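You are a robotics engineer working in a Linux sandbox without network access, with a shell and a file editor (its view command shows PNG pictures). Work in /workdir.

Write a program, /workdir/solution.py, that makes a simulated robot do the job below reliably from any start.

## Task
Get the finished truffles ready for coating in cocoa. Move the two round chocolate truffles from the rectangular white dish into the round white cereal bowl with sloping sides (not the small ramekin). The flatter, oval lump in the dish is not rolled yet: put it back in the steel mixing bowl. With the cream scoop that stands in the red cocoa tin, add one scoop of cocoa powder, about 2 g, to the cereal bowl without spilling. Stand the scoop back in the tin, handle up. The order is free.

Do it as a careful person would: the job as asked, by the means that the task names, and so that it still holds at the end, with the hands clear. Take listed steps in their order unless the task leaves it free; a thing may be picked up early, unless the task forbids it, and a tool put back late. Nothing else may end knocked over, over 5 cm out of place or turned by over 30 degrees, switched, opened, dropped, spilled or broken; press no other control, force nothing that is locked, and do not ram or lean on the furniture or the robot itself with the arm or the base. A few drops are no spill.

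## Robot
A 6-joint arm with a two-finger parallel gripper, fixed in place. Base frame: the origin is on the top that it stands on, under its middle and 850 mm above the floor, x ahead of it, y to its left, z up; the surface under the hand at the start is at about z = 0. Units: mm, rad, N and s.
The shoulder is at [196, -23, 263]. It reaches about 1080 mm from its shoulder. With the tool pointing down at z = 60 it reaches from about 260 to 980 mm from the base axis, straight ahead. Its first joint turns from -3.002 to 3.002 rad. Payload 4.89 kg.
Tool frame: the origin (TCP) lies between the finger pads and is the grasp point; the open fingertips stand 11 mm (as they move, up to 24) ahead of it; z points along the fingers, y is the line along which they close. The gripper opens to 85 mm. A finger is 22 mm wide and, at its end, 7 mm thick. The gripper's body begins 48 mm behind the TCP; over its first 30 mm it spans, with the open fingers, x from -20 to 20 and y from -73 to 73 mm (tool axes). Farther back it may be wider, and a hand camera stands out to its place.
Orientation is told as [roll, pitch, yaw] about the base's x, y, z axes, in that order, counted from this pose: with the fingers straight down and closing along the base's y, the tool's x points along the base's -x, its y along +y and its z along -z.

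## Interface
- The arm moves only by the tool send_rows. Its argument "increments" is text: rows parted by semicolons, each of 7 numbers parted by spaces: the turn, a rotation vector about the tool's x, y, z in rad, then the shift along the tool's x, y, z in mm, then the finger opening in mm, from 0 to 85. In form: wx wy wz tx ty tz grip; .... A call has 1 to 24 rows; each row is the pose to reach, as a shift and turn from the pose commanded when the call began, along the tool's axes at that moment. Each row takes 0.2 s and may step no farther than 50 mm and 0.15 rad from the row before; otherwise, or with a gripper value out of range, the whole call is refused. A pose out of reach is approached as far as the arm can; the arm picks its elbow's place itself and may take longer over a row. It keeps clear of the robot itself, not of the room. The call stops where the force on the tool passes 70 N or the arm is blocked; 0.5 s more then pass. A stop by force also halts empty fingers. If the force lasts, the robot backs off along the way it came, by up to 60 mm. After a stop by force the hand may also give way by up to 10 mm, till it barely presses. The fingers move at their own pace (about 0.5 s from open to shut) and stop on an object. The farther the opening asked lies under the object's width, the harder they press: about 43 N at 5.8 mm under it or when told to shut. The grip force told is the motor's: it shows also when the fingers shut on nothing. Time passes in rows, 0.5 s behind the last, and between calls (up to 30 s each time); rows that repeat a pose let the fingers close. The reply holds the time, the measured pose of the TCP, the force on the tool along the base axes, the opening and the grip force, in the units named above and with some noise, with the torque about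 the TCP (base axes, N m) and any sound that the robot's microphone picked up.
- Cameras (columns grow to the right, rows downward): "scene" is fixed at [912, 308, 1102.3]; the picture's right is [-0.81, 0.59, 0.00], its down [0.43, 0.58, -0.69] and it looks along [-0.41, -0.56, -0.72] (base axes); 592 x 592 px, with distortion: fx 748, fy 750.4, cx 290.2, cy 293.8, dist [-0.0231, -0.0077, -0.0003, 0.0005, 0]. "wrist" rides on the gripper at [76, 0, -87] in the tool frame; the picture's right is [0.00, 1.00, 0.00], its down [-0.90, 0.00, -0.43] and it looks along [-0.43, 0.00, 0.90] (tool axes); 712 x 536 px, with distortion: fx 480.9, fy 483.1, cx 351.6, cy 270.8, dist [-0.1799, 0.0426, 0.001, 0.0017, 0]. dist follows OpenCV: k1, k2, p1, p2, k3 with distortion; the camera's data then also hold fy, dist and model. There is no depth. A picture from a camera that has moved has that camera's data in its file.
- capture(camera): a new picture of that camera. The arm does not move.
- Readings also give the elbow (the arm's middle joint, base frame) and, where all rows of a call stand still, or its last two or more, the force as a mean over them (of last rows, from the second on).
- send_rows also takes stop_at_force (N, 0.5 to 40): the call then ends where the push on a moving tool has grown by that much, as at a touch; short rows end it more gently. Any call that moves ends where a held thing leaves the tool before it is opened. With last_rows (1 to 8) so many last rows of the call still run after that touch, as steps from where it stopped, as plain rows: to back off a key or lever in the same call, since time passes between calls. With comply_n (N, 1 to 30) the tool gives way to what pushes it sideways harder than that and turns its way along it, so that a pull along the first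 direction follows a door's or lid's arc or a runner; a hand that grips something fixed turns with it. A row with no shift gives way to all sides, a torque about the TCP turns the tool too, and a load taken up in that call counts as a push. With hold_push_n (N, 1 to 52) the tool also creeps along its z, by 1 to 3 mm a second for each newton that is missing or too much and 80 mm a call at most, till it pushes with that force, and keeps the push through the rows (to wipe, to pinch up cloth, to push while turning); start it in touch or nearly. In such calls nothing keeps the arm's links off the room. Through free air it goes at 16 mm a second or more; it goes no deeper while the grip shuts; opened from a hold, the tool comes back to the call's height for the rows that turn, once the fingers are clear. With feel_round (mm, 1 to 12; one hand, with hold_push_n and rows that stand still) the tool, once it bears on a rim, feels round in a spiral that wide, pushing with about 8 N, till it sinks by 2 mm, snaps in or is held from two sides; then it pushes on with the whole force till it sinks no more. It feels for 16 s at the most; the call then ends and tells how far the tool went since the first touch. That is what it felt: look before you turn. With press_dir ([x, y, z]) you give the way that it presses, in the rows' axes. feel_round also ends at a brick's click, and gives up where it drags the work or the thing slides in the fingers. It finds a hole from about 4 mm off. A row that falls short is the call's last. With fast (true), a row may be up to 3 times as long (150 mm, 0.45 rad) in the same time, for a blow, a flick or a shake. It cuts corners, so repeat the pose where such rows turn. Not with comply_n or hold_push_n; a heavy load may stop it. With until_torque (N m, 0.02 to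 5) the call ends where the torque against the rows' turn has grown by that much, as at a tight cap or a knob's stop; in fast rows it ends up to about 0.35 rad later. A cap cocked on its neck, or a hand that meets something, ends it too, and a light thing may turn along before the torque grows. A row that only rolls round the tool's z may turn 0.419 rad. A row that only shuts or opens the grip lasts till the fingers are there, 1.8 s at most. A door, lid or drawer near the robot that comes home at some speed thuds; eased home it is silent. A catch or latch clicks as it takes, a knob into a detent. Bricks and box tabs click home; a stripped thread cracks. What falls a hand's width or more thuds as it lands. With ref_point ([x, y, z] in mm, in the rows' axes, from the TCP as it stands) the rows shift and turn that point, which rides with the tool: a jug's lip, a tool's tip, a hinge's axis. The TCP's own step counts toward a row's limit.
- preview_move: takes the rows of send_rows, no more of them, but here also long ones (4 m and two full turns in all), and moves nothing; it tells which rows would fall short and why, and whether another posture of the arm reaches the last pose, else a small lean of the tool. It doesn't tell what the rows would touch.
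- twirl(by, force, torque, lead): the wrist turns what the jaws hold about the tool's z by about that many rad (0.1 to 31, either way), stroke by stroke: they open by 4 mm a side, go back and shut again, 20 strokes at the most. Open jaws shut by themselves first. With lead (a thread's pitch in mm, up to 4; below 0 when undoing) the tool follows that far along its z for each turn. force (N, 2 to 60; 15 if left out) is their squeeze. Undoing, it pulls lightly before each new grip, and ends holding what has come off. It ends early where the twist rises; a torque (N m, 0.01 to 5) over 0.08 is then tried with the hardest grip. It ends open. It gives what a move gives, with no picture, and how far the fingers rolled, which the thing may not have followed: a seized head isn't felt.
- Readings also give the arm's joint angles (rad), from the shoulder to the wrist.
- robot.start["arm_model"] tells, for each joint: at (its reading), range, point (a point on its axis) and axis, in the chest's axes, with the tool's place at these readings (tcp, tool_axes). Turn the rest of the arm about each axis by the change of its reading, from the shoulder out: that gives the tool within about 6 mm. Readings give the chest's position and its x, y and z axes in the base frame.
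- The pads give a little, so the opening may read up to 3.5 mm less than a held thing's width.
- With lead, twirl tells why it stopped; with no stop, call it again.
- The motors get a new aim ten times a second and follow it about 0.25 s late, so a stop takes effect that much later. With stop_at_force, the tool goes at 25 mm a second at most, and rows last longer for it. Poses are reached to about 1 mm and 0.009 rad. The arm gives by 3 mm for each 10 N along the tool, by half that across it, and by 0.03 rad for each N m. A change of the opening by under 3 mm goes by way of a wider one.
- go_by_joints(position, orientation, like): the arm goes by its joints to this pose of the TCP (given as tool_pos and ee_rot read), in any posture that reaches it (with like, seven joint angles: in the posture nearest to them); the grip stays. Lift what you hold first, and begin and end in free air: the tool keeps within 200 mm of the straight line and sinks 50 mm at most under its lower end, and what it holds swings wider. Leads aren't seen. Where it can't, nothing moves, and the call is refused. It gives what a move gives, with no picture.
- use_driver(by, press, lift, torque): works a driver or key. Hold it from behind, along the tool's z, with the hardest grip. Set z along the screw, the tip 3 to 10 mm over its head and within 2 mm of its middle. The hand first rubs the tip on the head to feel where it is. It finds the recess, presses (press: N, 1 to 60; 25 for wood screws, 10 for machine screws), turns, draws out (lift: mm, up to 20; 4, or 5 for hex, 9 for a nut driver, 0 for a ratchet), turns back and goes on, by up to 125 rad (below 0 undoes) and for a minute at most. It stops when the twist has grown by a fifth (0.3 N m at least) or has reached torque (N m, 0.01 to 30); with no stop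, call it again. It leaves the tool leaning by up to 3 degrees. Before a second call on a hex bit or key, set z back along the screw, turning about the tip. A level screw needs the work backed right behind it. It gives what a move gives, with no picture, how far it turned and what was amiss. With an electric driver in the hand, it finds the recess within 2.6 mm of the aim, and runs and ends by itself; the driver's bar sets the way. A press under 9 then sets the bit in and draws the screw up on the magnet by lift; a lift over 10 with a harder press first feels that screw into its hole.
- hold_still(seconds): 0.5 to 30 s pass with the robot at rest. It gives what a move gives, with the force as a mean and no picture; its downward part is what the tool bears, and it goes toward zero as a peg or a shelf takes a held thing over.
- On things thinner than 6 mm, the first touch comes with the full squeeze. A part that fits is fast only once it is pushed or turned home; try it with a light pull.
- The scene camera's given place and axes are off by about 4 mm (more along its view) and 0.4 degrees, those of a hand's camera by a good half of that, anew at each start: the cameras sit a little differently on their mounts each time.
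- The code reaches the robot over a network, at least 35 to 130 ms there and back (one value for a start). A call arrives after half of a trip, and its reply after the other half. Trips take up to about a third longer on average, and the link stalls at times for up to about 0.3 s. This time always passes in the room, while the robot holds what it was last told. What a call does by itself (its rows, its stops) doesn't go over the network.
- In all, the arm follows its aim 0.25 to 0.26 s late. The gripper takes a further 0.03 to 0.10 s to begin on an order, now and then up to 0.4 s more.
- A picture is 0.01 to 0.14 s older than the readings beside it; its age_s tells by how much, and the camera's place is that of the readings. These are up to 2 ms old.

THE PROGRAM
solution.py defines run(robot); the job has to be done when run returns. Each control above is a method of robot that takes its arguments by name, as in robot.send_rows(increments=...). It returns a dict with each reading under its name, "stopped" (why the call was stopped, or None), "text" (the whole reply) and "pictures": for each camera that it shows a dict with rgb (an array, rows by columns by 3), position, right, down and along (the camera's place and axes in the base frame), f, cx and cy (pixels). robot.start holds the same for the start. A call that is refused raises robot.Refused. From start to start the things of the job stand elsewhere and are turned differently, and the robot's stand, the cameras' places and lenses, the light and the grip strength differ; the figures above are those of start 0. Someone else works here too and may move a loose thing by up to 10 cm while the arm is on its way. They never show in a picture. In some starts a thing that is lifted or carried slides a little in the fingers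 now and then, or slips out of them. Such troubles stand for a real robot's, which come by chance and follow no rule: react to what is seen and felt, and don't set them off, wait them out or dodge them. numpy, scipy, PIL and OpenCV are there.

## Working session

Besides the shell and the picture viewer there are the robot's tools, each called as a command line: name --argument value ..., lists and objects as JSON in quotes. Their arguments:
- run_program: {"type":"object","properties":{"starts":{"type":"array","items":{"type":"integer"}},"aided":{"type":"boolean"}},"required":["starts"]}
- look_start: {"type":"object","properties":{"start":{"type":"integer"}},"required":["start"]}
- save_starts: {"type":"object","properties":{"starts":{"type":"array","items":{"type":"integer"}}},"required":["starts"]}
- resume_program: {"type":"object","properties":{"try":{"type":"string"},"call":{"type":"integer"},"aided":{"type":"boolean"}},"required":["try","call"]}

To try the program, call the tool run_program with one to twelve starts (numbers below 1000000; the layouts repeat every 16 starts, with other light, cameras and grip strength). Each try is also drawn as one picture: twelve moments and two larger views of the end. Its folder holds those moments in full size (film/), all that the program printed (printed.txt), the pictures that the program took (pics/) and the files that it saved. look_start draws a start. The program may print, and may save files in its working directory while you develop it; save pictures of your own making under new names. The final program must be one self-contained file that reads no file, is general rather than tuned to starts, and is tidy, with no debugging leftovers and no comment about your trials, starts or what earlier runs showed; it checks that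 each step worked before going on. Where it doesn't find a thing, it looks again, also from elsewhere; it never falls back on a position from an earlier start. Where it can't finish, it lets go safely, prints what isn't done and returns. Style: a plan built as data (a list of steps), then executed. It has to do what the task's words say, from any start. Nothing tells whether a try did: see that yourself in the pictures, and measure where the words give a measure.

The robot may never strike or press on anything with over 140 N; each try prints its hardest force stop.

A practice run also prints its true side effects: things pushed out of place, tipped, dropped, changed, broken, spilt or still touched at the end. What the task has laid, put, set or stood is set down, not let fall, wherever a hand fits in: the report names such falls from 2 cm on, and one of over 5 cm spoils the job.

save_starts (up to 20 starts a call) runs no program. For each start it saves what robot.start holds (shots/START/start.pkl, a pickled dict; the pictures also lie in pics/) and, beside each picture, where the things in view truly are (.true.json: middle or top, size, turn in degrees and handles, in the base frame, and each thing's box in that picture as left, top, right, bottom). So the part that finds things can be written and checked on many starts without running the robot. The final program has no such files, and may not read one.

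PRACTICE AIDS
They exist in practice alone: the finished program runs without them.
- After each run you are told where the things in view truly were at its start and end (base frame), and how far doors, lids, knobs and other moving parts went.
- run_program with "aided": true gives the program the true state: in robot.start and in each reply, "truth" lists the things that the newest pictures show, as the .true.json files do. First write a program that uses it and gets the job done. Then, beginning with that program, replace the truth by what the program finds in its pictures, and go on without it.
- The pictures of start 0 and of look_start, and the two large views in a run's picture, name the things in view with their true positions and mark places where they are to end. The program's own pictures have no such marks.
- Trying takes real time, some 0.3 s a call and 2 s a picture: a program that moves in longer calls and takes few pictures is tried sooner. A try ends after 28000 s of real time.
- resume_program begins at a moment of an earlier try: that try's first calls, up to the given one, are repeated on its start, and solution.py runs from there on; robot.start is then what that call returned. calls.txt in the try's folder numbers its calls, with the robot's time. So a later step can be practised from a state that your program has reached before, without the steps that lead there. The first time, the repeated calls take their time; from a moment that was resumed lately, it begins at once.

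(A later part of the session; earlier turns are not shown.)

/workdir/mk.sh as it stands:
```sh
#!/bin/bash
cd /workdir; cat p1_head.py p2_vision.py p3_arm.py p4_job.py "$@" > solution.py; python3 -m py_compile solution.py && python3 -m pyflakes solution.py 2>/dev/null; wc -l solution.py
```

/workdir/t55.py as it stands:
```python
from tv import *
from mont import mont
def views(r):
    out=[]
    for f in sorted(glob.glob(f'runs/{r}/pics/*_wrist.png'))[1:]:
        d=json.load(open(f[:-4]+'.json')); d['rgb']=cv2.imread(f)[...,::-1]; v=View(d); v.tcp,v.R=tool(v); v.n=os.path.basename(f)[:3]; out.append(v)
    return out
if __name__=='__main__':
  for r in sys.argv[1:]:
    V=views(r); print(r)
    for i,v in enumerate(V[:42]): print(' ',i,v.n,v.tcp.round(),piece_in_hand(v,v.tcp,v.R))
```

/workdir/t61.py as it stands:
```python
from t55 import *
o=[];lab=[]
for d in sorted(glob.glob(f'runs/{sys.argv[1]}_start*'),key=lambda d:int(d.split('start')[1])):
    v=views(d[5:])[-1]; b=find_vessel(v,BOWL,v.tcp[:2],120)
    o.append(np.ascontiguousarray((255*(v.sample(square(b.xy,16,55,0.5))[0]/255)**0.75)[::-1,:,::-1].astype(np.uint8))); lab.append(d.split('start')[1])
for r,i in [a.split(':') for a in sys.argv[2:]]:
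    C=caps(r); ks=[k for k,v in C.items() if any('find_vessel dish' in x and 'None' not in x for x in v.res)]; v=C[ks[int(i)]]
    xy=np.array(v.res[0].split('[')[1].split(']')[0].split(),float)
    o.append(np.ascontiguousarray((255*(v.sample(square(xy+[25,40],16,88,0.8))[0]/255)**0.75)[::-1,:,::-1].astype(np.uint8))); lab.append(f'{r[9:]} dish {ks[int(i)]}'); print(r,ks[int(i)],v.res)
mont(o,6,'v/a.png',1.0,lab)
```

run_program --starts '[200,206,207,208,209,210,211,212]'

```text
start 200: the program ran to its end; ended at 231 s after 161 calls; force stops 0; side effects: none; picture: runs/050_start200/film.png
truly, at the start (base frame, mm): chocolate truffle middle [688.0, -537.0, 20.0]; cereal bowl middle [612.0, -327.0, 34.0], turned -156.0 degrees; chocolate truffle middle [683.0, -587.0, 21.0]; truffle mix lump middle [633.0, -636.0, 16.0]; steel mixing bowl middle [247.0, -613.0, 55.0], turned 6.0 degrees; cream scoop middle [507.0, -150.0, 96.0], turned 180.0 degrees; red cocoa tin middle [530.0, -150.0, 74.0], turned -90.0 degrees; chocolate truffle mix middle [249.0, -610.0, 17.0]; food processor bowl middle [333.0, -261.0, 73.0], turned -155.0 degrees; wooden spatula middle [367.0, -249.0, 85.0], turned 10.0 degrees
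truly, at the end (base frame, mm): chocolate truffle middle [617.0, -345.0, 24.0]; cereal bowl middle [611.0, -328.0, 34.0], turned -157.0 degrees; chocolate truffle middle [604.0, -312.0, 25.0]; truffle mix lump middle [238.0, -614.0, 37.0]; steel mixing bowl middle [247.0, -613.0, 55.0], turned 6.0 degrees; cream scoop middle [507.0, -150.0, 96.0], turned 180.0 degrees; red cocoa tin middle [530.0, -150.0, 74.0], turned -90.0 degrees; wooden spatula middle [367.0, -249.0, 85.0], turned 10.0 degrees; food processor bowl middle [333.0, -261.0, 73.0], turned -155.0 degrees; white ceramic dish middle [637.0, -624.0, 26.0], turned -91.0 degrees
move the first truffle to the cereal bowl: the piece is not in the fingers
move the first truffle to the cereal bowl: the piece is not in the fingers
All done.

start 206: the program ran to its end; ended at 218 s after 157 calls; force stops 0; side effects: none; picture: runs/050_start206/film.png
truly, at the start (base frame, mm): chocolate truffle middle [688.0, -487.0, 20.0]; cereal bowl middle [571.0, -263.0, 34.0], turned 99.0 degrees; chocolate truffle middle [683.0, -537.0, 21.0]; truffle mix lump middle [633.0, -586.0, 16.0]; steel mixing bowl middle [316.0, -599.0, 55.0], turned -101.0 degrees; cream scoop middle [507.0, -100.0, 96.0], turned 180.0 degrees; red cocoa tin middle [530.0, -100.0, 74.0], turned -90.0 degrees; wooden spatula middle [367.0, -199.0, 85.0], turned 10.0 degrees; food processor bowl middle [333.0, -211.0, 73.0], turned -155.0 degrees
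truly, at the end (base frame, mm): chocolate truffle middle [579.0, -282.0, 24.0]; cereal bowl middle [571.0, -264.0, 34.0], turned 99.0 degrees; chocolate truffle middle [566.0, -248.0, 24.0]; truffle mix lump middle [331.0, -621.0, 37.0]; steel mixing bowl middle [316.0, -599.0, 55.0], turned -101.0 degrees; cream scoop middle [507.0, -100.0, 96.0], turned 180.0 degrees; red cocoa tin middle [530.0, -100.0, 74.0], turned -90.0 degrees; wooden spatula middle [367.0, -199.0, 85.0], turned 10.0 degrees; food processor bowl middle [333.0, -211.0, 73.0], turned -155.0 degrees; white ceramic dish middle [637.0, -574.0, 26.0], turned -91.0 degrees; sponge middle [330.0, 50.0, 16.0]
put the lump back in the mixing bowl: the piece is not in the fingers
move the first truffle to the cereal bowl: the piece is not in the fingers
move the first truffle to the cereal bowl: the piece is not in the fingers
All done.

start 207: the program ran to its end; ended at 252 s after 176 calls; force stops 0; side effects: none; picture: runs/050_start207/film.png
truly, at the start (base frame, mm): chocolate truffle middle [688.0, -488.0, 20.0]; cereal bowl middle [647.0, -324.0, 34.0], turned -80.0 degrees; chocolate truffle middle [683.0, -538.0, 21.0]; truffle mix lump middle [633.0, -586.0, 16.0]; steel mixing bowl middle [165.0, -553.0, 55.0], turned 97.0 degrees; cream scoop middle [507.0, -100.0, 96.0], turned 180.0 degrees; red cocoa tin middle [530.0, -100.0, 74.0], turned -90.0 degrees; cocoa tin top [530.0, -100.0, 4.0], turned -90.0 degrees; chocolate truffle mix middle [162.0, -552.0, 17.0]
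truly, at the end (base frame, mm): chocolate truffle middle [651.0, -343.0, 24.0]; cereal bowl middle [646.0, -326.0, 34.0], turned -82.0 degrees; chocolate truffle middle [639.0, -309.0, 24.0]; truffle mix lump middle [180.0, -568.0, 36.0]; steel mixing bowl middle [165.0, -553.0, 55.0], turned 97.0 degrees; cream scoop middle [507.0, -100.0, 96.0], turned 180.0 degrees; red cocoa tin middle [530.0, -100.0, 74.0], turned -90.0 degrees; white ceramic dish middle [637.0, -574.0, 26.0], turned -92.0 degrees; wooden spatula middle [366.0, -199.0, 85.0], turned 10.0 degrees; food processor bowl middle [333.0, -211.0, 73.0], turned -155.0 degrees
put the lump back in the mixing bowl: the piece is not in the fingers
move the first truffle to the cereal bowl: the piece is not in the fingers
move the first truffle to the cereal bowl: the piece is not in the fingers
All done.

start 208: the program ran to its end; ended at 271 s after 192 calls; force stops 0; side effects: none; picture: runs/050_start208/film.png
truly, at the start (base frame, mm): chocolate truffle middle [688.0, -537.0, 20.0]; cereal bowl middle [636.0, -379.0, 34.0], turned 5.0 degrees; chocolate truffle middle [683.0, -587.0, 21.0]; truffle mix lump middle [633.0, -636.0, 16.0]; steel mixing bowl middle [248.0, -574.0, 55.0], turned 81.0 degrees; cream scoop middle [507.0, -150.0, 96.0], turned 180.0 degrees; red cocoa tin middle [530.0, -150.0, 74.0], turned -90.0 degrees; sponge middle [330.0, 0.0, 16.0]; wooden spatula middle [367.0, -249.0, 85.0], turned 10.0 degrees
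truly, at the end (base frame, mm): chocolate truffle middle [639.0, -384.0, 23.0]; cereal bowl middle [636.0, -379.0, 34.0], turned 5.0 degrees; chocolate truffle middle [631.0, -360.0, 25.0]; steel mixing bowl middle [248.0, -574.0, 55.0], turned 80.0 degrees; cream scoop middle [507.0, -150.0, 96.0], turned 180.0 degrees; red cocoa tin middle [530.0, -150.0, 74.0], turned -90.0 degrees; white ceramic dish middle [637.0, -624.0, 26.0], turned -91.0 degrees; wooden spatula middle [367.0, -249.0, 85.0], turned 10.0 degrees; food processor bowl middle [333.0, -261.0, 73.0], turned -155.0 degrees
put the lump back in the mixing bowl: the piece is not in the fingers
move the first truffle to the cereal bowl: the piece is not in the fingers
move the first truffle to the cereal bowl: the piece is not in the fingers
move the first truffle to the cereal bowl: stopped in row 5: the held thing left the tool; the commanded pose is now the measured one
All done.

start 209: the program ran to its end; ended at 200 s after 136 calls; force stops 0; side effects: none; picture: runs/050_start209/film.png
truly, at the start (base frame, mm): chocolate truffle middle [688.0, -537.0, 20.0]; cereal bowl middle [686.0, -288.0, 34.0], turned -8.0 degrees; chocolate truffle middle [683.0, -587.0, 21.0]; truffle mix lump middle [633.0, -636.0, 16.0]; steel mixing bowl middle [280.0, -658.0, 55.0], turned 179.0 degrees; cream scoop middle [507.0, -150.0, 96.0], turned 180.0 degrees; red cocoa tin middle [530.0, -150.0, 74.0], turned -90.0 degrees; wooden spatula middle [367.0, -249.0, 85.0], turned 10.0 degrees; food processor bowl middle [333.0, -261.0, 73.0], turned -155.0 degrees; chocolate truffle mix middle [278.0, -661.0, 17.0]
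truly, at the end (base frame, mm): chocolate truffle middle [692.0, -303.0, 23.0]; cereal bowl middle [686.0, -288.0, 34.0], turned -8.0 degrees; chocolate truffle middle [680.0, -270.0, 24.0]; truffle mix lump middle [262.0, -668.0, 36.0]; steel mixing bowl middle [280.0, -658.0, 55.0], turned 179.0 degrees; cream scoop middle [507.0, -150.0, 96.0], turned 180.0 degrees; red cocoa tin middle [530.0, -150.0, 74.0], turned -90.0 degrees; wooden spatula middle [367.0, -249.0, 85.0], turned 10.0 degrees; white ceramic dish middle [637.0, -624.0, 26.0], turned -91.0 degrees; food processor bowl middle [333.0, -261.0, 73.0], turned -155.0 degrees
put the lump back in the mixing bowl: the piece is not in the fingers
move the second truffle to the cereal bowl: the piece is not in the fingers
All done.

start 210: the program ran to its end; ended at 196 s after 141 calls; force stops 0; side effects: none; picture: runs/050_start210/film.png
truly, at the start (base frame, mm): chocolate truffle middle [688.0, -488.0, 20.0]; cereal bowl middle [628.0, -304.0, 34.0], turned -97.0 degrees; chocolate truffle middle [683.0, -538.0, 21.0]; truffle mix lump middle [633.0, -586.0, 16.0]; steel mixing bowl middle [151.0, -516.0, 55.0], turned 85.0 degrees; cream scoop middle [507.0, -100.0, 96.0], turned 180.0 degrees; red cocoa tin middle [530.0, -100.0, 74.0], turned -90.0 degrees; wooden spatula middle [366.0, -199.0, 85.0], turned 10.0 degrees; food processor bowl middle [333.0, -211.0, 73.0], turned -155.0 degrees; chocolate truffle mix middle [148.0, -514.0, 17.0]
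truly, at the end (base frame, mm): chocolate truffle middle [636.0, -320.0, 24.0]; cereal bowl middle [629.0, -305.0, 34.0], turned -96.0 degrees; chocolate truffle middle [622.0, -288.0, 25.0]; truffle mix lump middle [155.0, -526.0, 37.0]; steel mixing bowl middle [151.0, -516.0, 55.0], turned 85.0 degrees; cream scoop middle [507.0, -100.0, 96.0], turned 180.0 degrees; red cocoa tin middle [530.0, -100.0, 74.0], turned -90.0 degrees; white ceramic dish middle [637.0, -574.0, 26.0], turned -92.0 degrees; wooden spatula middle [366.0, -199.0, 85.0], turned 10.0 degrees; food processor bowl middle [333.0, -211.0, 73.0], turned -155.0 degrees
move the first truffle to the cereal bowl: the piece is not in the fingers
move the first truffle to the cereal bowl: the piece is not in the fingers
All done.

start 211: the program ran to its end; ended at 257 s after 179 calls; force stops 0; side effects: none; picture: runs/050_start211/film.png
truly, at the start (base frame, mm): chocolate truffle middle [688.0, -537.0, 20.0]; cereal bowl middle [684.0, -234.0, 34.0], turned -177.0 degrees; chocolate truffle middle [683.0, -587.0, 21.0]; truffle mix lump middle [633.0, -636.0, 16.0]; steel mixing bowl middle [342.0, -577.0, 55.0], turned 94.0 degrees; cream scoop middle [507.0, -150.0, 96.0], turned 180.0 degrees; red cocoa tin middle [530.0, -150.0, 74.0], turned -90.0 degrees; wooden spatula middle [367.0, -249.0, 85.0], turned 10.0 degrees; food processor bowl middle [333.0, -261.0, 73.0], turned -155.0 degrees
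truly, at the end (base frame, mm): chocolate truffle middle [694.0, -249.0, 23.0]; cereal bowl middle [684.0, -234.0, 34.0], turned -176.0 degrees; chocolate truffle middle [676.0, -221.0, 25.0]; truffle mix lump middle [342.0, -585.0, 39.0]; steel mixing bowl middle [342.0, -577.0, 55.0], turned 94.0 degrees; cream scoop middle [507.0, -150.0, 96.0], turned 180.0 degrees; red cocoa tin middle [530.0, -150.0, 74.0], turned -90.0 degrees; food processor bowl middle [333.0, -261.0, 73.0], turned -155.0 degrees; white ceramic dish middle [637.0, -624.0, 26.0], turned -91.0 degrees
put the lump back in the mixing bowl: the piece is not in the fingers
move the first truffle to the cereal bowl: the piece is not in the fingers
move the first truffle to the cereal bowl: the piece is not in the fingers
All done.

start 212: the program ran to its end; ended at 206 s after 141 calls; force stops 0; side effects: none; picture: runs/050_start212/film.png
truly, at the start (base frame, mm): chocolate truffle middle [688.0, -437.0, 20.0]; cereal bowl middle [634.0, -244.0, 34.0], turned -19.0 degrees; chocolate truffle middle [683.0, -487.0, 21.0]; truffle mix lump middle [633.0, -536.0, 16.0]; steel mixing bowl middle [161.0, -498.0, 55.0], turned -23.0 degrees; cream scoop middle [507.0, -50.0, 96.0], turned 180.0 degrees; red cocoa tin middle [530.0, -50.0, 74.0], turned -90.0 degrees; cocoa tin top [530.0, -50.0, 4.0], turned -90.0 degrees; wooden spatula middle [367.0, -149.0, 85.0], turned 10.0 degrees; food processor bowl middle [333.0, -161.0, 73.0], turned -155.0 degrees
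truly, at the end (base frame, mm): chocolate truffle middle [639.0, -261.0, 25.0]; cereal bowl middle [634.0, -245.0, 34.0], turned -19.0 degrees; chocolate truffle middle [628.0, -228.0, 24.0]; truffle mix lump middle [163.0, -499.0, 39.0]; steel mixing bowl middle [161.0, -498.0, 55.0], turned -23.0 degrees; cream scoop middle [507.0, -50.0, 96.0], turned 180.0 degrees; red cocoa tin middle [530.0, -50.0, 74.0], turned -90.0 degrees; white ceramic dish middle [637.0, -524.0, 26.0], turned -91.0 degrees; wooden spatula middle [367.0, -149.0, 85.0], turned 10.0 degrees; food processor bowl middle [333.0, -161.0, 73.0], turned -155.0 degrees
move the first truffle to the cereal bowl: the piece is not in the fingers
move the first truffle to the cereal bowl: the piece is not in the fingers
All done.
```

```bash
cd /workdir; python3 t61.py 050; grep -B14 -A6 "left the tool" runs/050_start208/log.txt | cut -c1-150
```

```text
87 capture wrist
    find_vessel dish [ 636.6 -622.3] s0.998
    find_pieces ([ 690.8 -536.9] 37.5x23.5 a-89 s0.45) ([ 683.1 -587.6] 35.3x21.7 a81 s0.28)
88 121.7 [691.3, -536.9, 132.3] [  0.   -0.1 -88.9] c 39.5 w 39.7 0.0 F [-0.3, 0.0, -0.5] rows 8  
89 capture wrist
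    find_pieces ([ 688.7 -537.5] 37.1x23.6 a-89 s0.31)
90 123.0 [690.8, -538.1, 101.6] [  0.   -0.1 -88.9] c 39.5 w 39.7 0.0 F [-0.7, 0.7, 0.1] rows 3  
91 125.6 [688.5, -536.2, 65.3] [ -0.1   0.  -88.4] c 39.5 w 39.7 0.1 F [0.5, -0.3, 0.7] rows 10 4 
92 capture wrist
    piece_in_hand [-30.  60.]
93 128.1 [689.4, -536.9, 31.4] [ -0.1   0.  -88.9] c 39.5 w 39.7 0.2 F [0.2, -1.2, 0.3] rows 9 4 
94 capture wrist
    piece_in_hand [-30.  52.]
95 129.6 [689.4, -536.9, 31.7] [ -0.1   0.  -88.9] c 18.2 w 19.4 4.3 F [1.6, -0.6, 0.7] rows 3  
96 131.1 [688.8, -537.9, 76.2] [  0.3   0.2 -88.9] c 18.2 w 18.0 0.0 F [0.1, -0.1, 0.5] rows 8  stopped in row 5: the held thing left the tool; the co
97 132.2 [688.5, -537.6, 74.9] [  0.3   0.2 -88.9] c 18.2 w 18.0 0.1 F [-0.4, 0.0, 0.2] rows 3  
98 134.2 [686.9, -537.2, 129.0] [  0.3   0.2 -88.9] c 18.2 w 18.0 0.1 F [-0.2, 0.9, -0.4] rows 7  
99 capture wrist
    piece_in_hand None
100 135.7 [686.9, -537.3, 128.9] [  0.3   0.2 -88.9] c 50.0 w 50.0 0.1 F [-0.2, 0.0, 0.3] rows 3  
101 137.9 [639.1, -598.6, 301.0] [  0.1  -0.2 -89.4] c 50.0 w 50.0 0.2 F [-0.5, -0.4, 0.3] rows 8  
```

View /workdir/v/a.png

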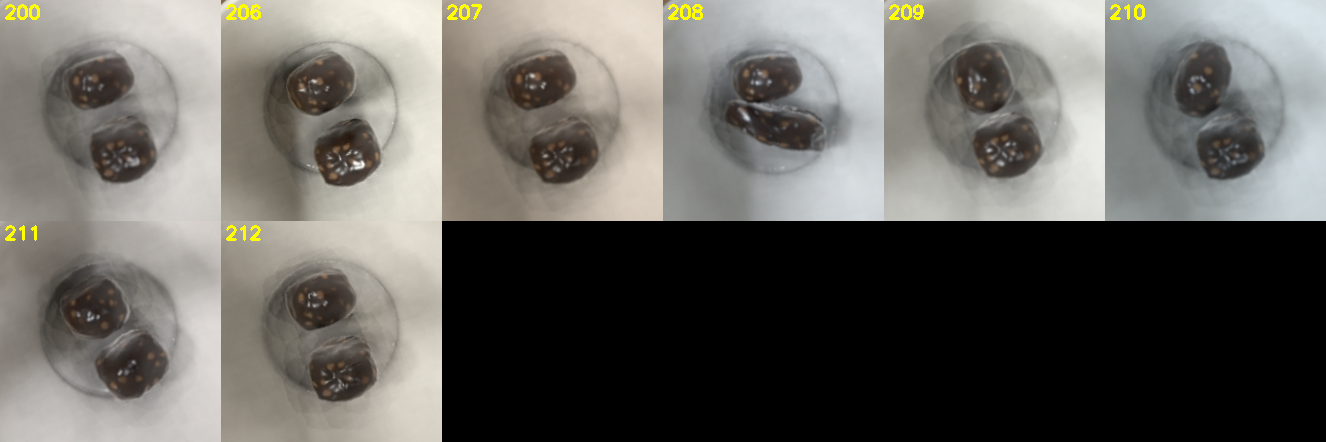

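```bash
cd /workdir && ./mk.sh && wc solution.py && awk 'length>120' solution.py | wc -l && sed -n 1,330p solution.py
```

```text
1156 solution.py
 1156  6531 53667 solution.py
0
"""Sort the truffles and the lump into their bowls and add a scoop of cocoa.

The job is the list PLAN at the end of this file. Lengths are in mm, angles in
degrees and places in the base frame, unless a name says otherwise.
"""
from contextlib import suppress
from dataclasses import dataclass, replace
from itertools import chain, product

import cv2
import numpy as np
from scipy.ndimage import grey_opening, median_filter
from scipy.spatial.transform import Rotation

X, Y, Z = np.eye(3)


class Trouble(Exception):
    """A step did not go as it should."""


class OutOfReach(Trouble):
    """The arm fell short of its aim."""


def turn(axis, degrees):
    return Rotation.from_rotvec(np.radians(degrees) * axis).as_matrix()


def bearing(vector):
    return np.degrees(np.arctan2(vector[1], vector[0]))


def toward(degrees):
    return np.array([np.cos(np.radians(degrees)), np.sin(np.radians(degrees))])


def wrap(degrees):
    return (degrees + 180) % 360 - 180


def at(xy, z):
    return np.array([xy[0], xy[1], z], float)


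def apart(a, b):
    return float(np.linalg.norm(np.subtract(a, b)))


# ------------------------------------------------------------------ the things

@dataclass(frozen=True, eq=False)
class Vessel:
    """An open vessel whose rim is a rounded rectangle (or a circle)."""
    name: str
    half: tuple            # half length and half width of the rim
    corner: float          # radius of the rim's corners
    height: float
    top: float             # height of the tallest thing that stands in it
    floor: float           # height of the floor inside
    floor_inset: float     # from the rim's outer edge to the edge of the floor
    brightness: tuple      # range of the inside's brightness
    saturation: tuple      # range of the inside's colour saturation
    xy: np.ndarray = None
    angle: float = 0.0
    scale: float = 1.0     # size as seen over true size

    @property
    def is_round(self):
        return self.half[0] == self.corner

    def outline(self):
        """Evenly spaced points of the rim in its own axes, and their normals."""
        angles = np.linspace(0, 2 * np.pi, 240, endpoint=False) + np.pi / 240
        normals = np.c_[np.cos(angles), np.sin(angles)]
        dense = np.sign(normals) * np.subtract(self.half, self.corner) + self.corner * normals
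        dense = np.vstack([dense, dense[0]])
        length = np.r_[0, np.cumsum(np.linalg.norm(np.diff(dense, axis=0), axis=1))]
        even = np.linspace(0, length[-1], 120, endpoint=False)
        points = np.c_[np.interp(even, length, dense[:, 0]), np.interp(even, length, dense[:, 1])]
        along = np.roll(points, -1, 0) - np.roll(points, 1, 0)
        along /= np.linalg.norm(along, axis=1, keepdims=True)
        return points, np.c_[along[:, 1], -along[:, 0]]

    def outside(self, points):
        """How far points lie outside the rim, seen from above (below 0: inside)."""
        local = (np.asarray(points)[..., :2] - self.xy) @ turn(Z, self.angle)[:2, :2]
        over = np.abs(local) - np.subtract(self.half, self.corner)
        return np.linalg.norm(np.maximum(over, 0), axis=-1) + np.minimum(over.max(-1), 0) - self.corner

    def clearance(self, points, inside):
        """Rough distance to the sloping wall from points that are to stay inside it, or outside."""
        depth = np.clip((self.height - points[:, 2]) / (self.height - self.floor), 0, 1)
        outside, slope = self.outside(points), self.floor_inset - 6
        sideways = -outside - 6 - depth * slope if inside else outside + depth ** 2 * slope
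        above = points[:, 2] - self.height
        return np.where(above > 0, np.hypot(np.maximum(sideways, 0), above), sideways)


DISH = Vessel("dish", (136, 113), 30, 52, 52, 4, 30, (105, 255), (0, 0.3))
BOWL = Vessel("cereal bowl", (74.8, 74.8), 74.8, 68, 68, 7, 42, (120, 255), (0, 0.3))
STEEL = Vessel("mixing bowl", (122, 122), 122, 110, 110, 7, 60, (45, 200), (0, 0.3))
TIN = Vessel("cocoa tin", (38.5, 38.5), 38.5, 148, 192, 4, 6, (0, 55), (0.25, 1))
PROCESSOR = Vessel("food processor bowl", (97, 97), 97, 147, 170, 4, 15, (50, 255), (0.25, 1))
VESSELS = (DISH, BOWL, STEEL, TIN, PROCESSOR)

TRUFFLES = 2
TRUFFLE_RADIUS = 16
LUMP_ELONGATION = 1.28  # length over width; the rolled truffles stay below it

RING_RADIUS = 14.5      # of the middle line of the ring that ends the scoop's handle
RING_TUBE = 5.0
CUP_REACH = 150.0       # from the middle of the ring to the middle of the cup
CUP_RADIUS = 21

CAMERA_OUT, CAMERA_BACK = 76, 87    # the wrist camera's place from the TCP
FINGERTIP_ROW = 0.58                # share of the wrist picture's height that the fingers leave free

# ---------------------------------------------------------------------- seeing

class View:
    """One picture with its camera's geometry."""

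    def __init__(self, picture, shift=(0, 0, 0)):
        self.rgb = np.asarray(picture["rgb"], np.float32)
        self.origin = np.add(picture["position"], shift)
        self.axes = np.array([picture["right"], picture["down"], picture["along"]], float)
        self.matrix = np.array([[picture["f"], 0, picture["cx"]],
                                [0, picture.get("fy", picture["f"]), picture["cy"]],
                                [0, 0, 1]], float)
        self.dist = np.array(picture.get("dist", np.zeros(5)), float)

    def project(self, points):
        """Pixels of points; those far out of view land outside the picture."""
        local = (np.asarray(points, float) - self.origin) @ self.axes.T
        x, y = (local[..., i] / np.maximum(local[..., 2], 1) for i in (0, 1))
        k1, k2, p1, p2, k3 = self.dist
        r2 = x * x + y * y
        gain = 1 + r2 * (k1 + r2 * (k2 + r2 * k3))
        bent = np.stack([x * gain + 2 * p1 * x * y + p2 * (r2 + 2 * x * x),
                         y * gain + 2 * p2 * x * y + p1 * (r2 + 2 * y * y)], -1)
        pixels = bent * np.diag(self.matrix)[:2] + self.matrix[:2, 2]
        return np.where((r2 < 1.6)[..., None], pixels, -99.0)

    def rays(self, pixels):
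        pixels = np.asarray(pixels, float).reshape(-1, 1, 2)
        flat = cv2.undistortPointsIter(pixels, self.matrix, self.dist, None, None,
                                       (cv2.TERM_CRITERIA_COUNT, 20, 0)).reshape(-1, 2)
        rays = np.c_[flat, np.ones(len(flat))] @ self.axes
        return rays / np.linalg.norm(rays, axis=1, keepdims=True)

    def on_plane(self, pixels, z):
        rays = self.rays(pixels)
        return self.origin + rays * ((z - self.origin[2]) / rays[:, 2:])

    def sample(self, points):
        """Colours at a 2-D array of points, and which of the points are in view."""
        pixels = self.project(points).astype(np.float32)
        size = np.array(self.rgb.shape[1::-1])
        seen = ((pixels > 2) & (pixels < size - 3)).all(-1)
        return cv2.remap(self.rgb, pixels, None, cv2.INTER_LINEAR, borderMode=cv2.BORDER_REPLICATE), seen


def square(xy, z, reach, step):
    """A level square grid of points round xy; x grows with the columns."""
    ticks = np.arange(-reach, reach + step, step)
    x, y = np.meshgrid(ticks + xy[0], ticks + xy[1])
    return np.stack([x, y, np.full_like(x, z)], -1)


def lift(xy, z):
    return np.concatenate([xy, np.full(xy.shape[:-1] + (1,), z)], -1)


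def saturation(colours):
    return 1 - colours.min(-1) / np.maximum(colours.max(-1), 1)


def edge_directions(colours, seen):
    """Direction of the edge at each pixel, as a double-angle vector of length up to 1."""
    image = cv2.GaussianBlur(np.sqrt(colours), (0, 0), 0.8)
    gx, gy = cv2.Sobel(image, cv2.CV_32F, 1, 0) / 8, cv2.Sobel(image, cv2.CV_32F, 0, 1) / 8
    xx, yy, xy = (cv2.GaussianBlur(t.sum(-1), (0, 0), 0.8) for t in (gx * gx, gy * gy, gx * gy))
    weight = (seen / (xx + yy + 0.12)).astype(np.float32)
    return (xx - yy) * weight, 2 * xy * weight


def fit_rim(view, vessel):
    """The vessel moved onto the nearby edge, and the share of its rim in view that fits."""
    points, normals = vessel.outline()
    pixel = apart(view.origin, at(vessel.xy, vessel.height)) / view.matrix[0, 0]
    pose, share = np.r_[vessel.xy, vessel.angle, 0.0], 0.0
    for reach in (4 + 0.06 * vessel.half[0], 2 + 2 * pixel):
        axes = turn(Z, pose[2])[:2, :2].T
        arm, out = (1 + pose[3]) * points @ axes, normals @ axes
        offsets = np.arange(-reach, reach, pixel / 2)
        across = (pose[:2] + arm)[:, None] + offsets[None, :, None] * out[:, None]
        colours, seen = view.sample(lift(across, vessel.height))
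        colours = cv2.GaussianBlur(np.sqrt(colours), (7, 1), 1.5)
        contrast = np.linalg.norm(np.gradient(colours, axis=1), axis=-1)
        seen = seen.all(1)
        usable = seen & (contrast.max(1) > 0.12)
        if usable.sum() < 30:
            return vessel, 0.0
        misfit = offsets[contrast.argmax(1)][usable]
        slopes = np.c_[out, np.radians(arm[:, 0] * out[:, 1] - arm[:, 1] * out[:, 0]), (arm * out).sum(1)][usable]
        change = np.zeros(4)
        for spread in np.geomspace(reach, max(pixel, 0.8), 12):
            weighted = slopes.T / (1 + ((misfit - slopes @ change) / spread) ** 2)
            change = np.linalg.solve(weighted @ slopes + np.diag([0.01, 0.01, 0.1, 3000]), weighted @ misfit)
        pose += change
        share = (np.abs(misfit - slopes @ change) < 1.5 + pixel).sum() / seen.sum()
    return replace(vessel, xy=pose[:2], angle=pose[2], scale=1 + pose[3]), share * (abs(pose[3]) < 0.1)


def has_right_colour(view, vessel):
    points = vessel.outline()[0] @ turn(Z, vessel.angle)[:2, :2].T
    rings = vessel.xy + np.linspace(0.45, 0.85, 5)[:, None, None] * points
    colours, seen = view.sample(lift(rings, vessel.height))
    if not seen.any():
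        return False
    colour = np.median(colours[seen], axis=0)
    return (vessel.brightness[0] <= colour.max() <= vessel.brightness[1]
            and vessel.saturation[0] <= saturation(colour) <= vessel.saturation[1])


def find_vessel(view, vessel, around, reach, others=()):
    """The vessel where the picture shows its rim near a place and clear of others, or None."""
    step = max(vessel.half[0] / 40, 1.8)
    grid = square(around, vessel.height, reach + 1.3 * vessel.half[0], step)
    colours, seen = view.sample(grid)
    cos2, sin2 = edge_directions(colours, seen)
    points, normals = vessel.outline()
    best, best_angle = np.zeros(seen.shape, np.float32), np.zeros(seen.shape)
    margin = int(np.hypot(*vessel.half) / step) + 2
    cos2, sin2, visible = (np.pad(image, margin).astype(np.float32) for image in (cos2, sin2, seen))
    for angle in [0] if vessel.is_round else range(0, 180, 4):
        axes = turn(Z, angle)[:2, :2].T
        score, in_view = np.zeros_like(best), np.zeros_like(best)
        for (column, row), (nx, ny) in zip(np.rint(points @ axes / step).astype(int)[::2] + margin,
                                           (normals @ axes).astype(np.float32)[::2]):
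            window = np.s_[row:row + len(best), column:column + len(best)]
            score += (nx * nx - ny * ny) * cos2[window] + 2 * nx * ny * sin2[window]
            in_view += visible[window]
        score /= np.maximum(in_view, 0.3 * len(points))
        best_angle[score > best] = angle
        best = np.maximum(best, score)
    best[np.linalg.norm(grid[..., :2] - around, axis=-1) > reach] = 0
    peaks = np.argwhere((best > 0.42) & (best == cv2.dilate(best, np.ones((15, 15)))))
    for row, column in sorted(peaks, key=lambda peak: -best[tuple(peak)])[:12]:
        guess = replace(vessel, xy=grid[row, column, :2], angle=best_angle[row, column])
        is_free = all(other.outside(guess.xy) > 0.6 * vessel.half[1] for other in others)
        if is_free and has_right_colour(view, guess):
            found, share = fit_rim(view, guess)
            if share > 0.45:
                return found
    return None


@dataclass(frozen=True, eq=False)
class Piece:
    """A piece of chocolate as seen from above."""
    xy: np.ndarray
    length: float
    width: float
    angle: float           # of its long axis
    shade: float           # its brightness over that of what it lies on
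    fit: float             # share of its outline that shows as a sharp edge

    @property
    def elongation(self):
        return self.length / self.width

    def across(self, yaw):
        """Its width between fingers that come with this yaw."""
        return self.width + (self.length - self.width) * np.sin(np.radians(self.angle - yaw)) ** 2


def freest_spot(middle, radius, pieces):
    """The place on a circle that is farthest from the pieces."""
    spots = middle + radius * toward(np.arange(0, 360, 10)).T
    return max(spots, key=lambda spot: min((apart(spot, piece.xy) for piece in pieces), default=0))


def trace_piece(view, xy, z):
    """The piece round a place, from the sharp edge of its outline, or None."""
    middle = at(xy, z)
    sight = (middle - view.origin) / apart(middle, view.origin)
    away = toward(bearing(sight))
    stretch = np.eye(2) - (1 + 1 / sight[2]) * np.outer(away, away)
    angles, radii = np.arange(0, 360, 6.0), np.arange(0, 32, 0.4)
    spokes = toward(angles).T
    waves = np.c_[np.ones(len(angles)), spokes, toward(2 * angles).T]
    for _ in range(5):
        points = lift(xy + radii[None, :, None] * (spokes @ stretch)[:, None], z)
        colours, seen = view.sample(points)
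        seen &= view.project(points)[..., 1] < FINGERTIP_ROW * len(view.rgb)
        if not seen[:, radii < 20].all():
            return None
        blue = grey_opening(colours[..., 2], (3, 11)) + 12
        rise = np.log(np.roll(blue, -3, 1) / np.roll(blue, 3, 1))
        rise *= seen & (radii > 7) & (radii < 29)
        edge = rise.argmax(1)
        shape = np.r_[np.median(radii[edge]), np.zeros(4)]
        for spread in (6, 4, 3, 2, 1.5, 1, 1):
            weighted = waves.T / (1 + ((radii[edge] - waves @ shape) / spread) ** 2)
            shape = np.linalg.solve(weighted @ waves, weighted @ radii[edge])
        xy = xy + shape[1:3] @ stretch
        if np.hypot(*shape[1:3]) < 0.7:
            break
    else:
        return None
    sharp = (rise.max(1) > 0.22) & (np.abs(radii[edge] - waves @ shape) < 2.5)
    oval = np.hypot(*shape[3:])
    length, width = 2 * (shape[0] + oval), 2 * (shape[0] - oval)
    if sharp.mean() < 0.6 or not (14 < width < 39 and 27 < length < 52 and length * width > 520):
        return None
    shade = np.median(colours[:, radii < 10, 0]) / np.median(colours[:, -1, 0])
    return Piece(xy, length, width, bearing(shape[3:]) / 2, shade, sharp.mean())


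def find_pieces(view, around, z, reach):
    """The dark, truffle-sized things within reach of a place, taken to lie at height z."""
    grid = square(around, z, reach + 30, 1.0)
    colours, seen = view.sample(grid)
    blue = cv2.medianBlur(colours[..., 2].astype(np.uint8), 7)
    ground = cv2.morphologyEx(blue, cv2.MORPH_CLOSE, np.ones((56, 56)))
    shade = cv2.GaussianBlur(np.log((blue + 12.0) / (ground + 12.0)), (0, 0), 5)
    clear = seen & (view.project(grid)[..., 1] < FINGERTIP_ROW * len(view.rgb))
    spots = 6 * np.argwhere((clear & (shade < -0.4))[::6, ::6])
```

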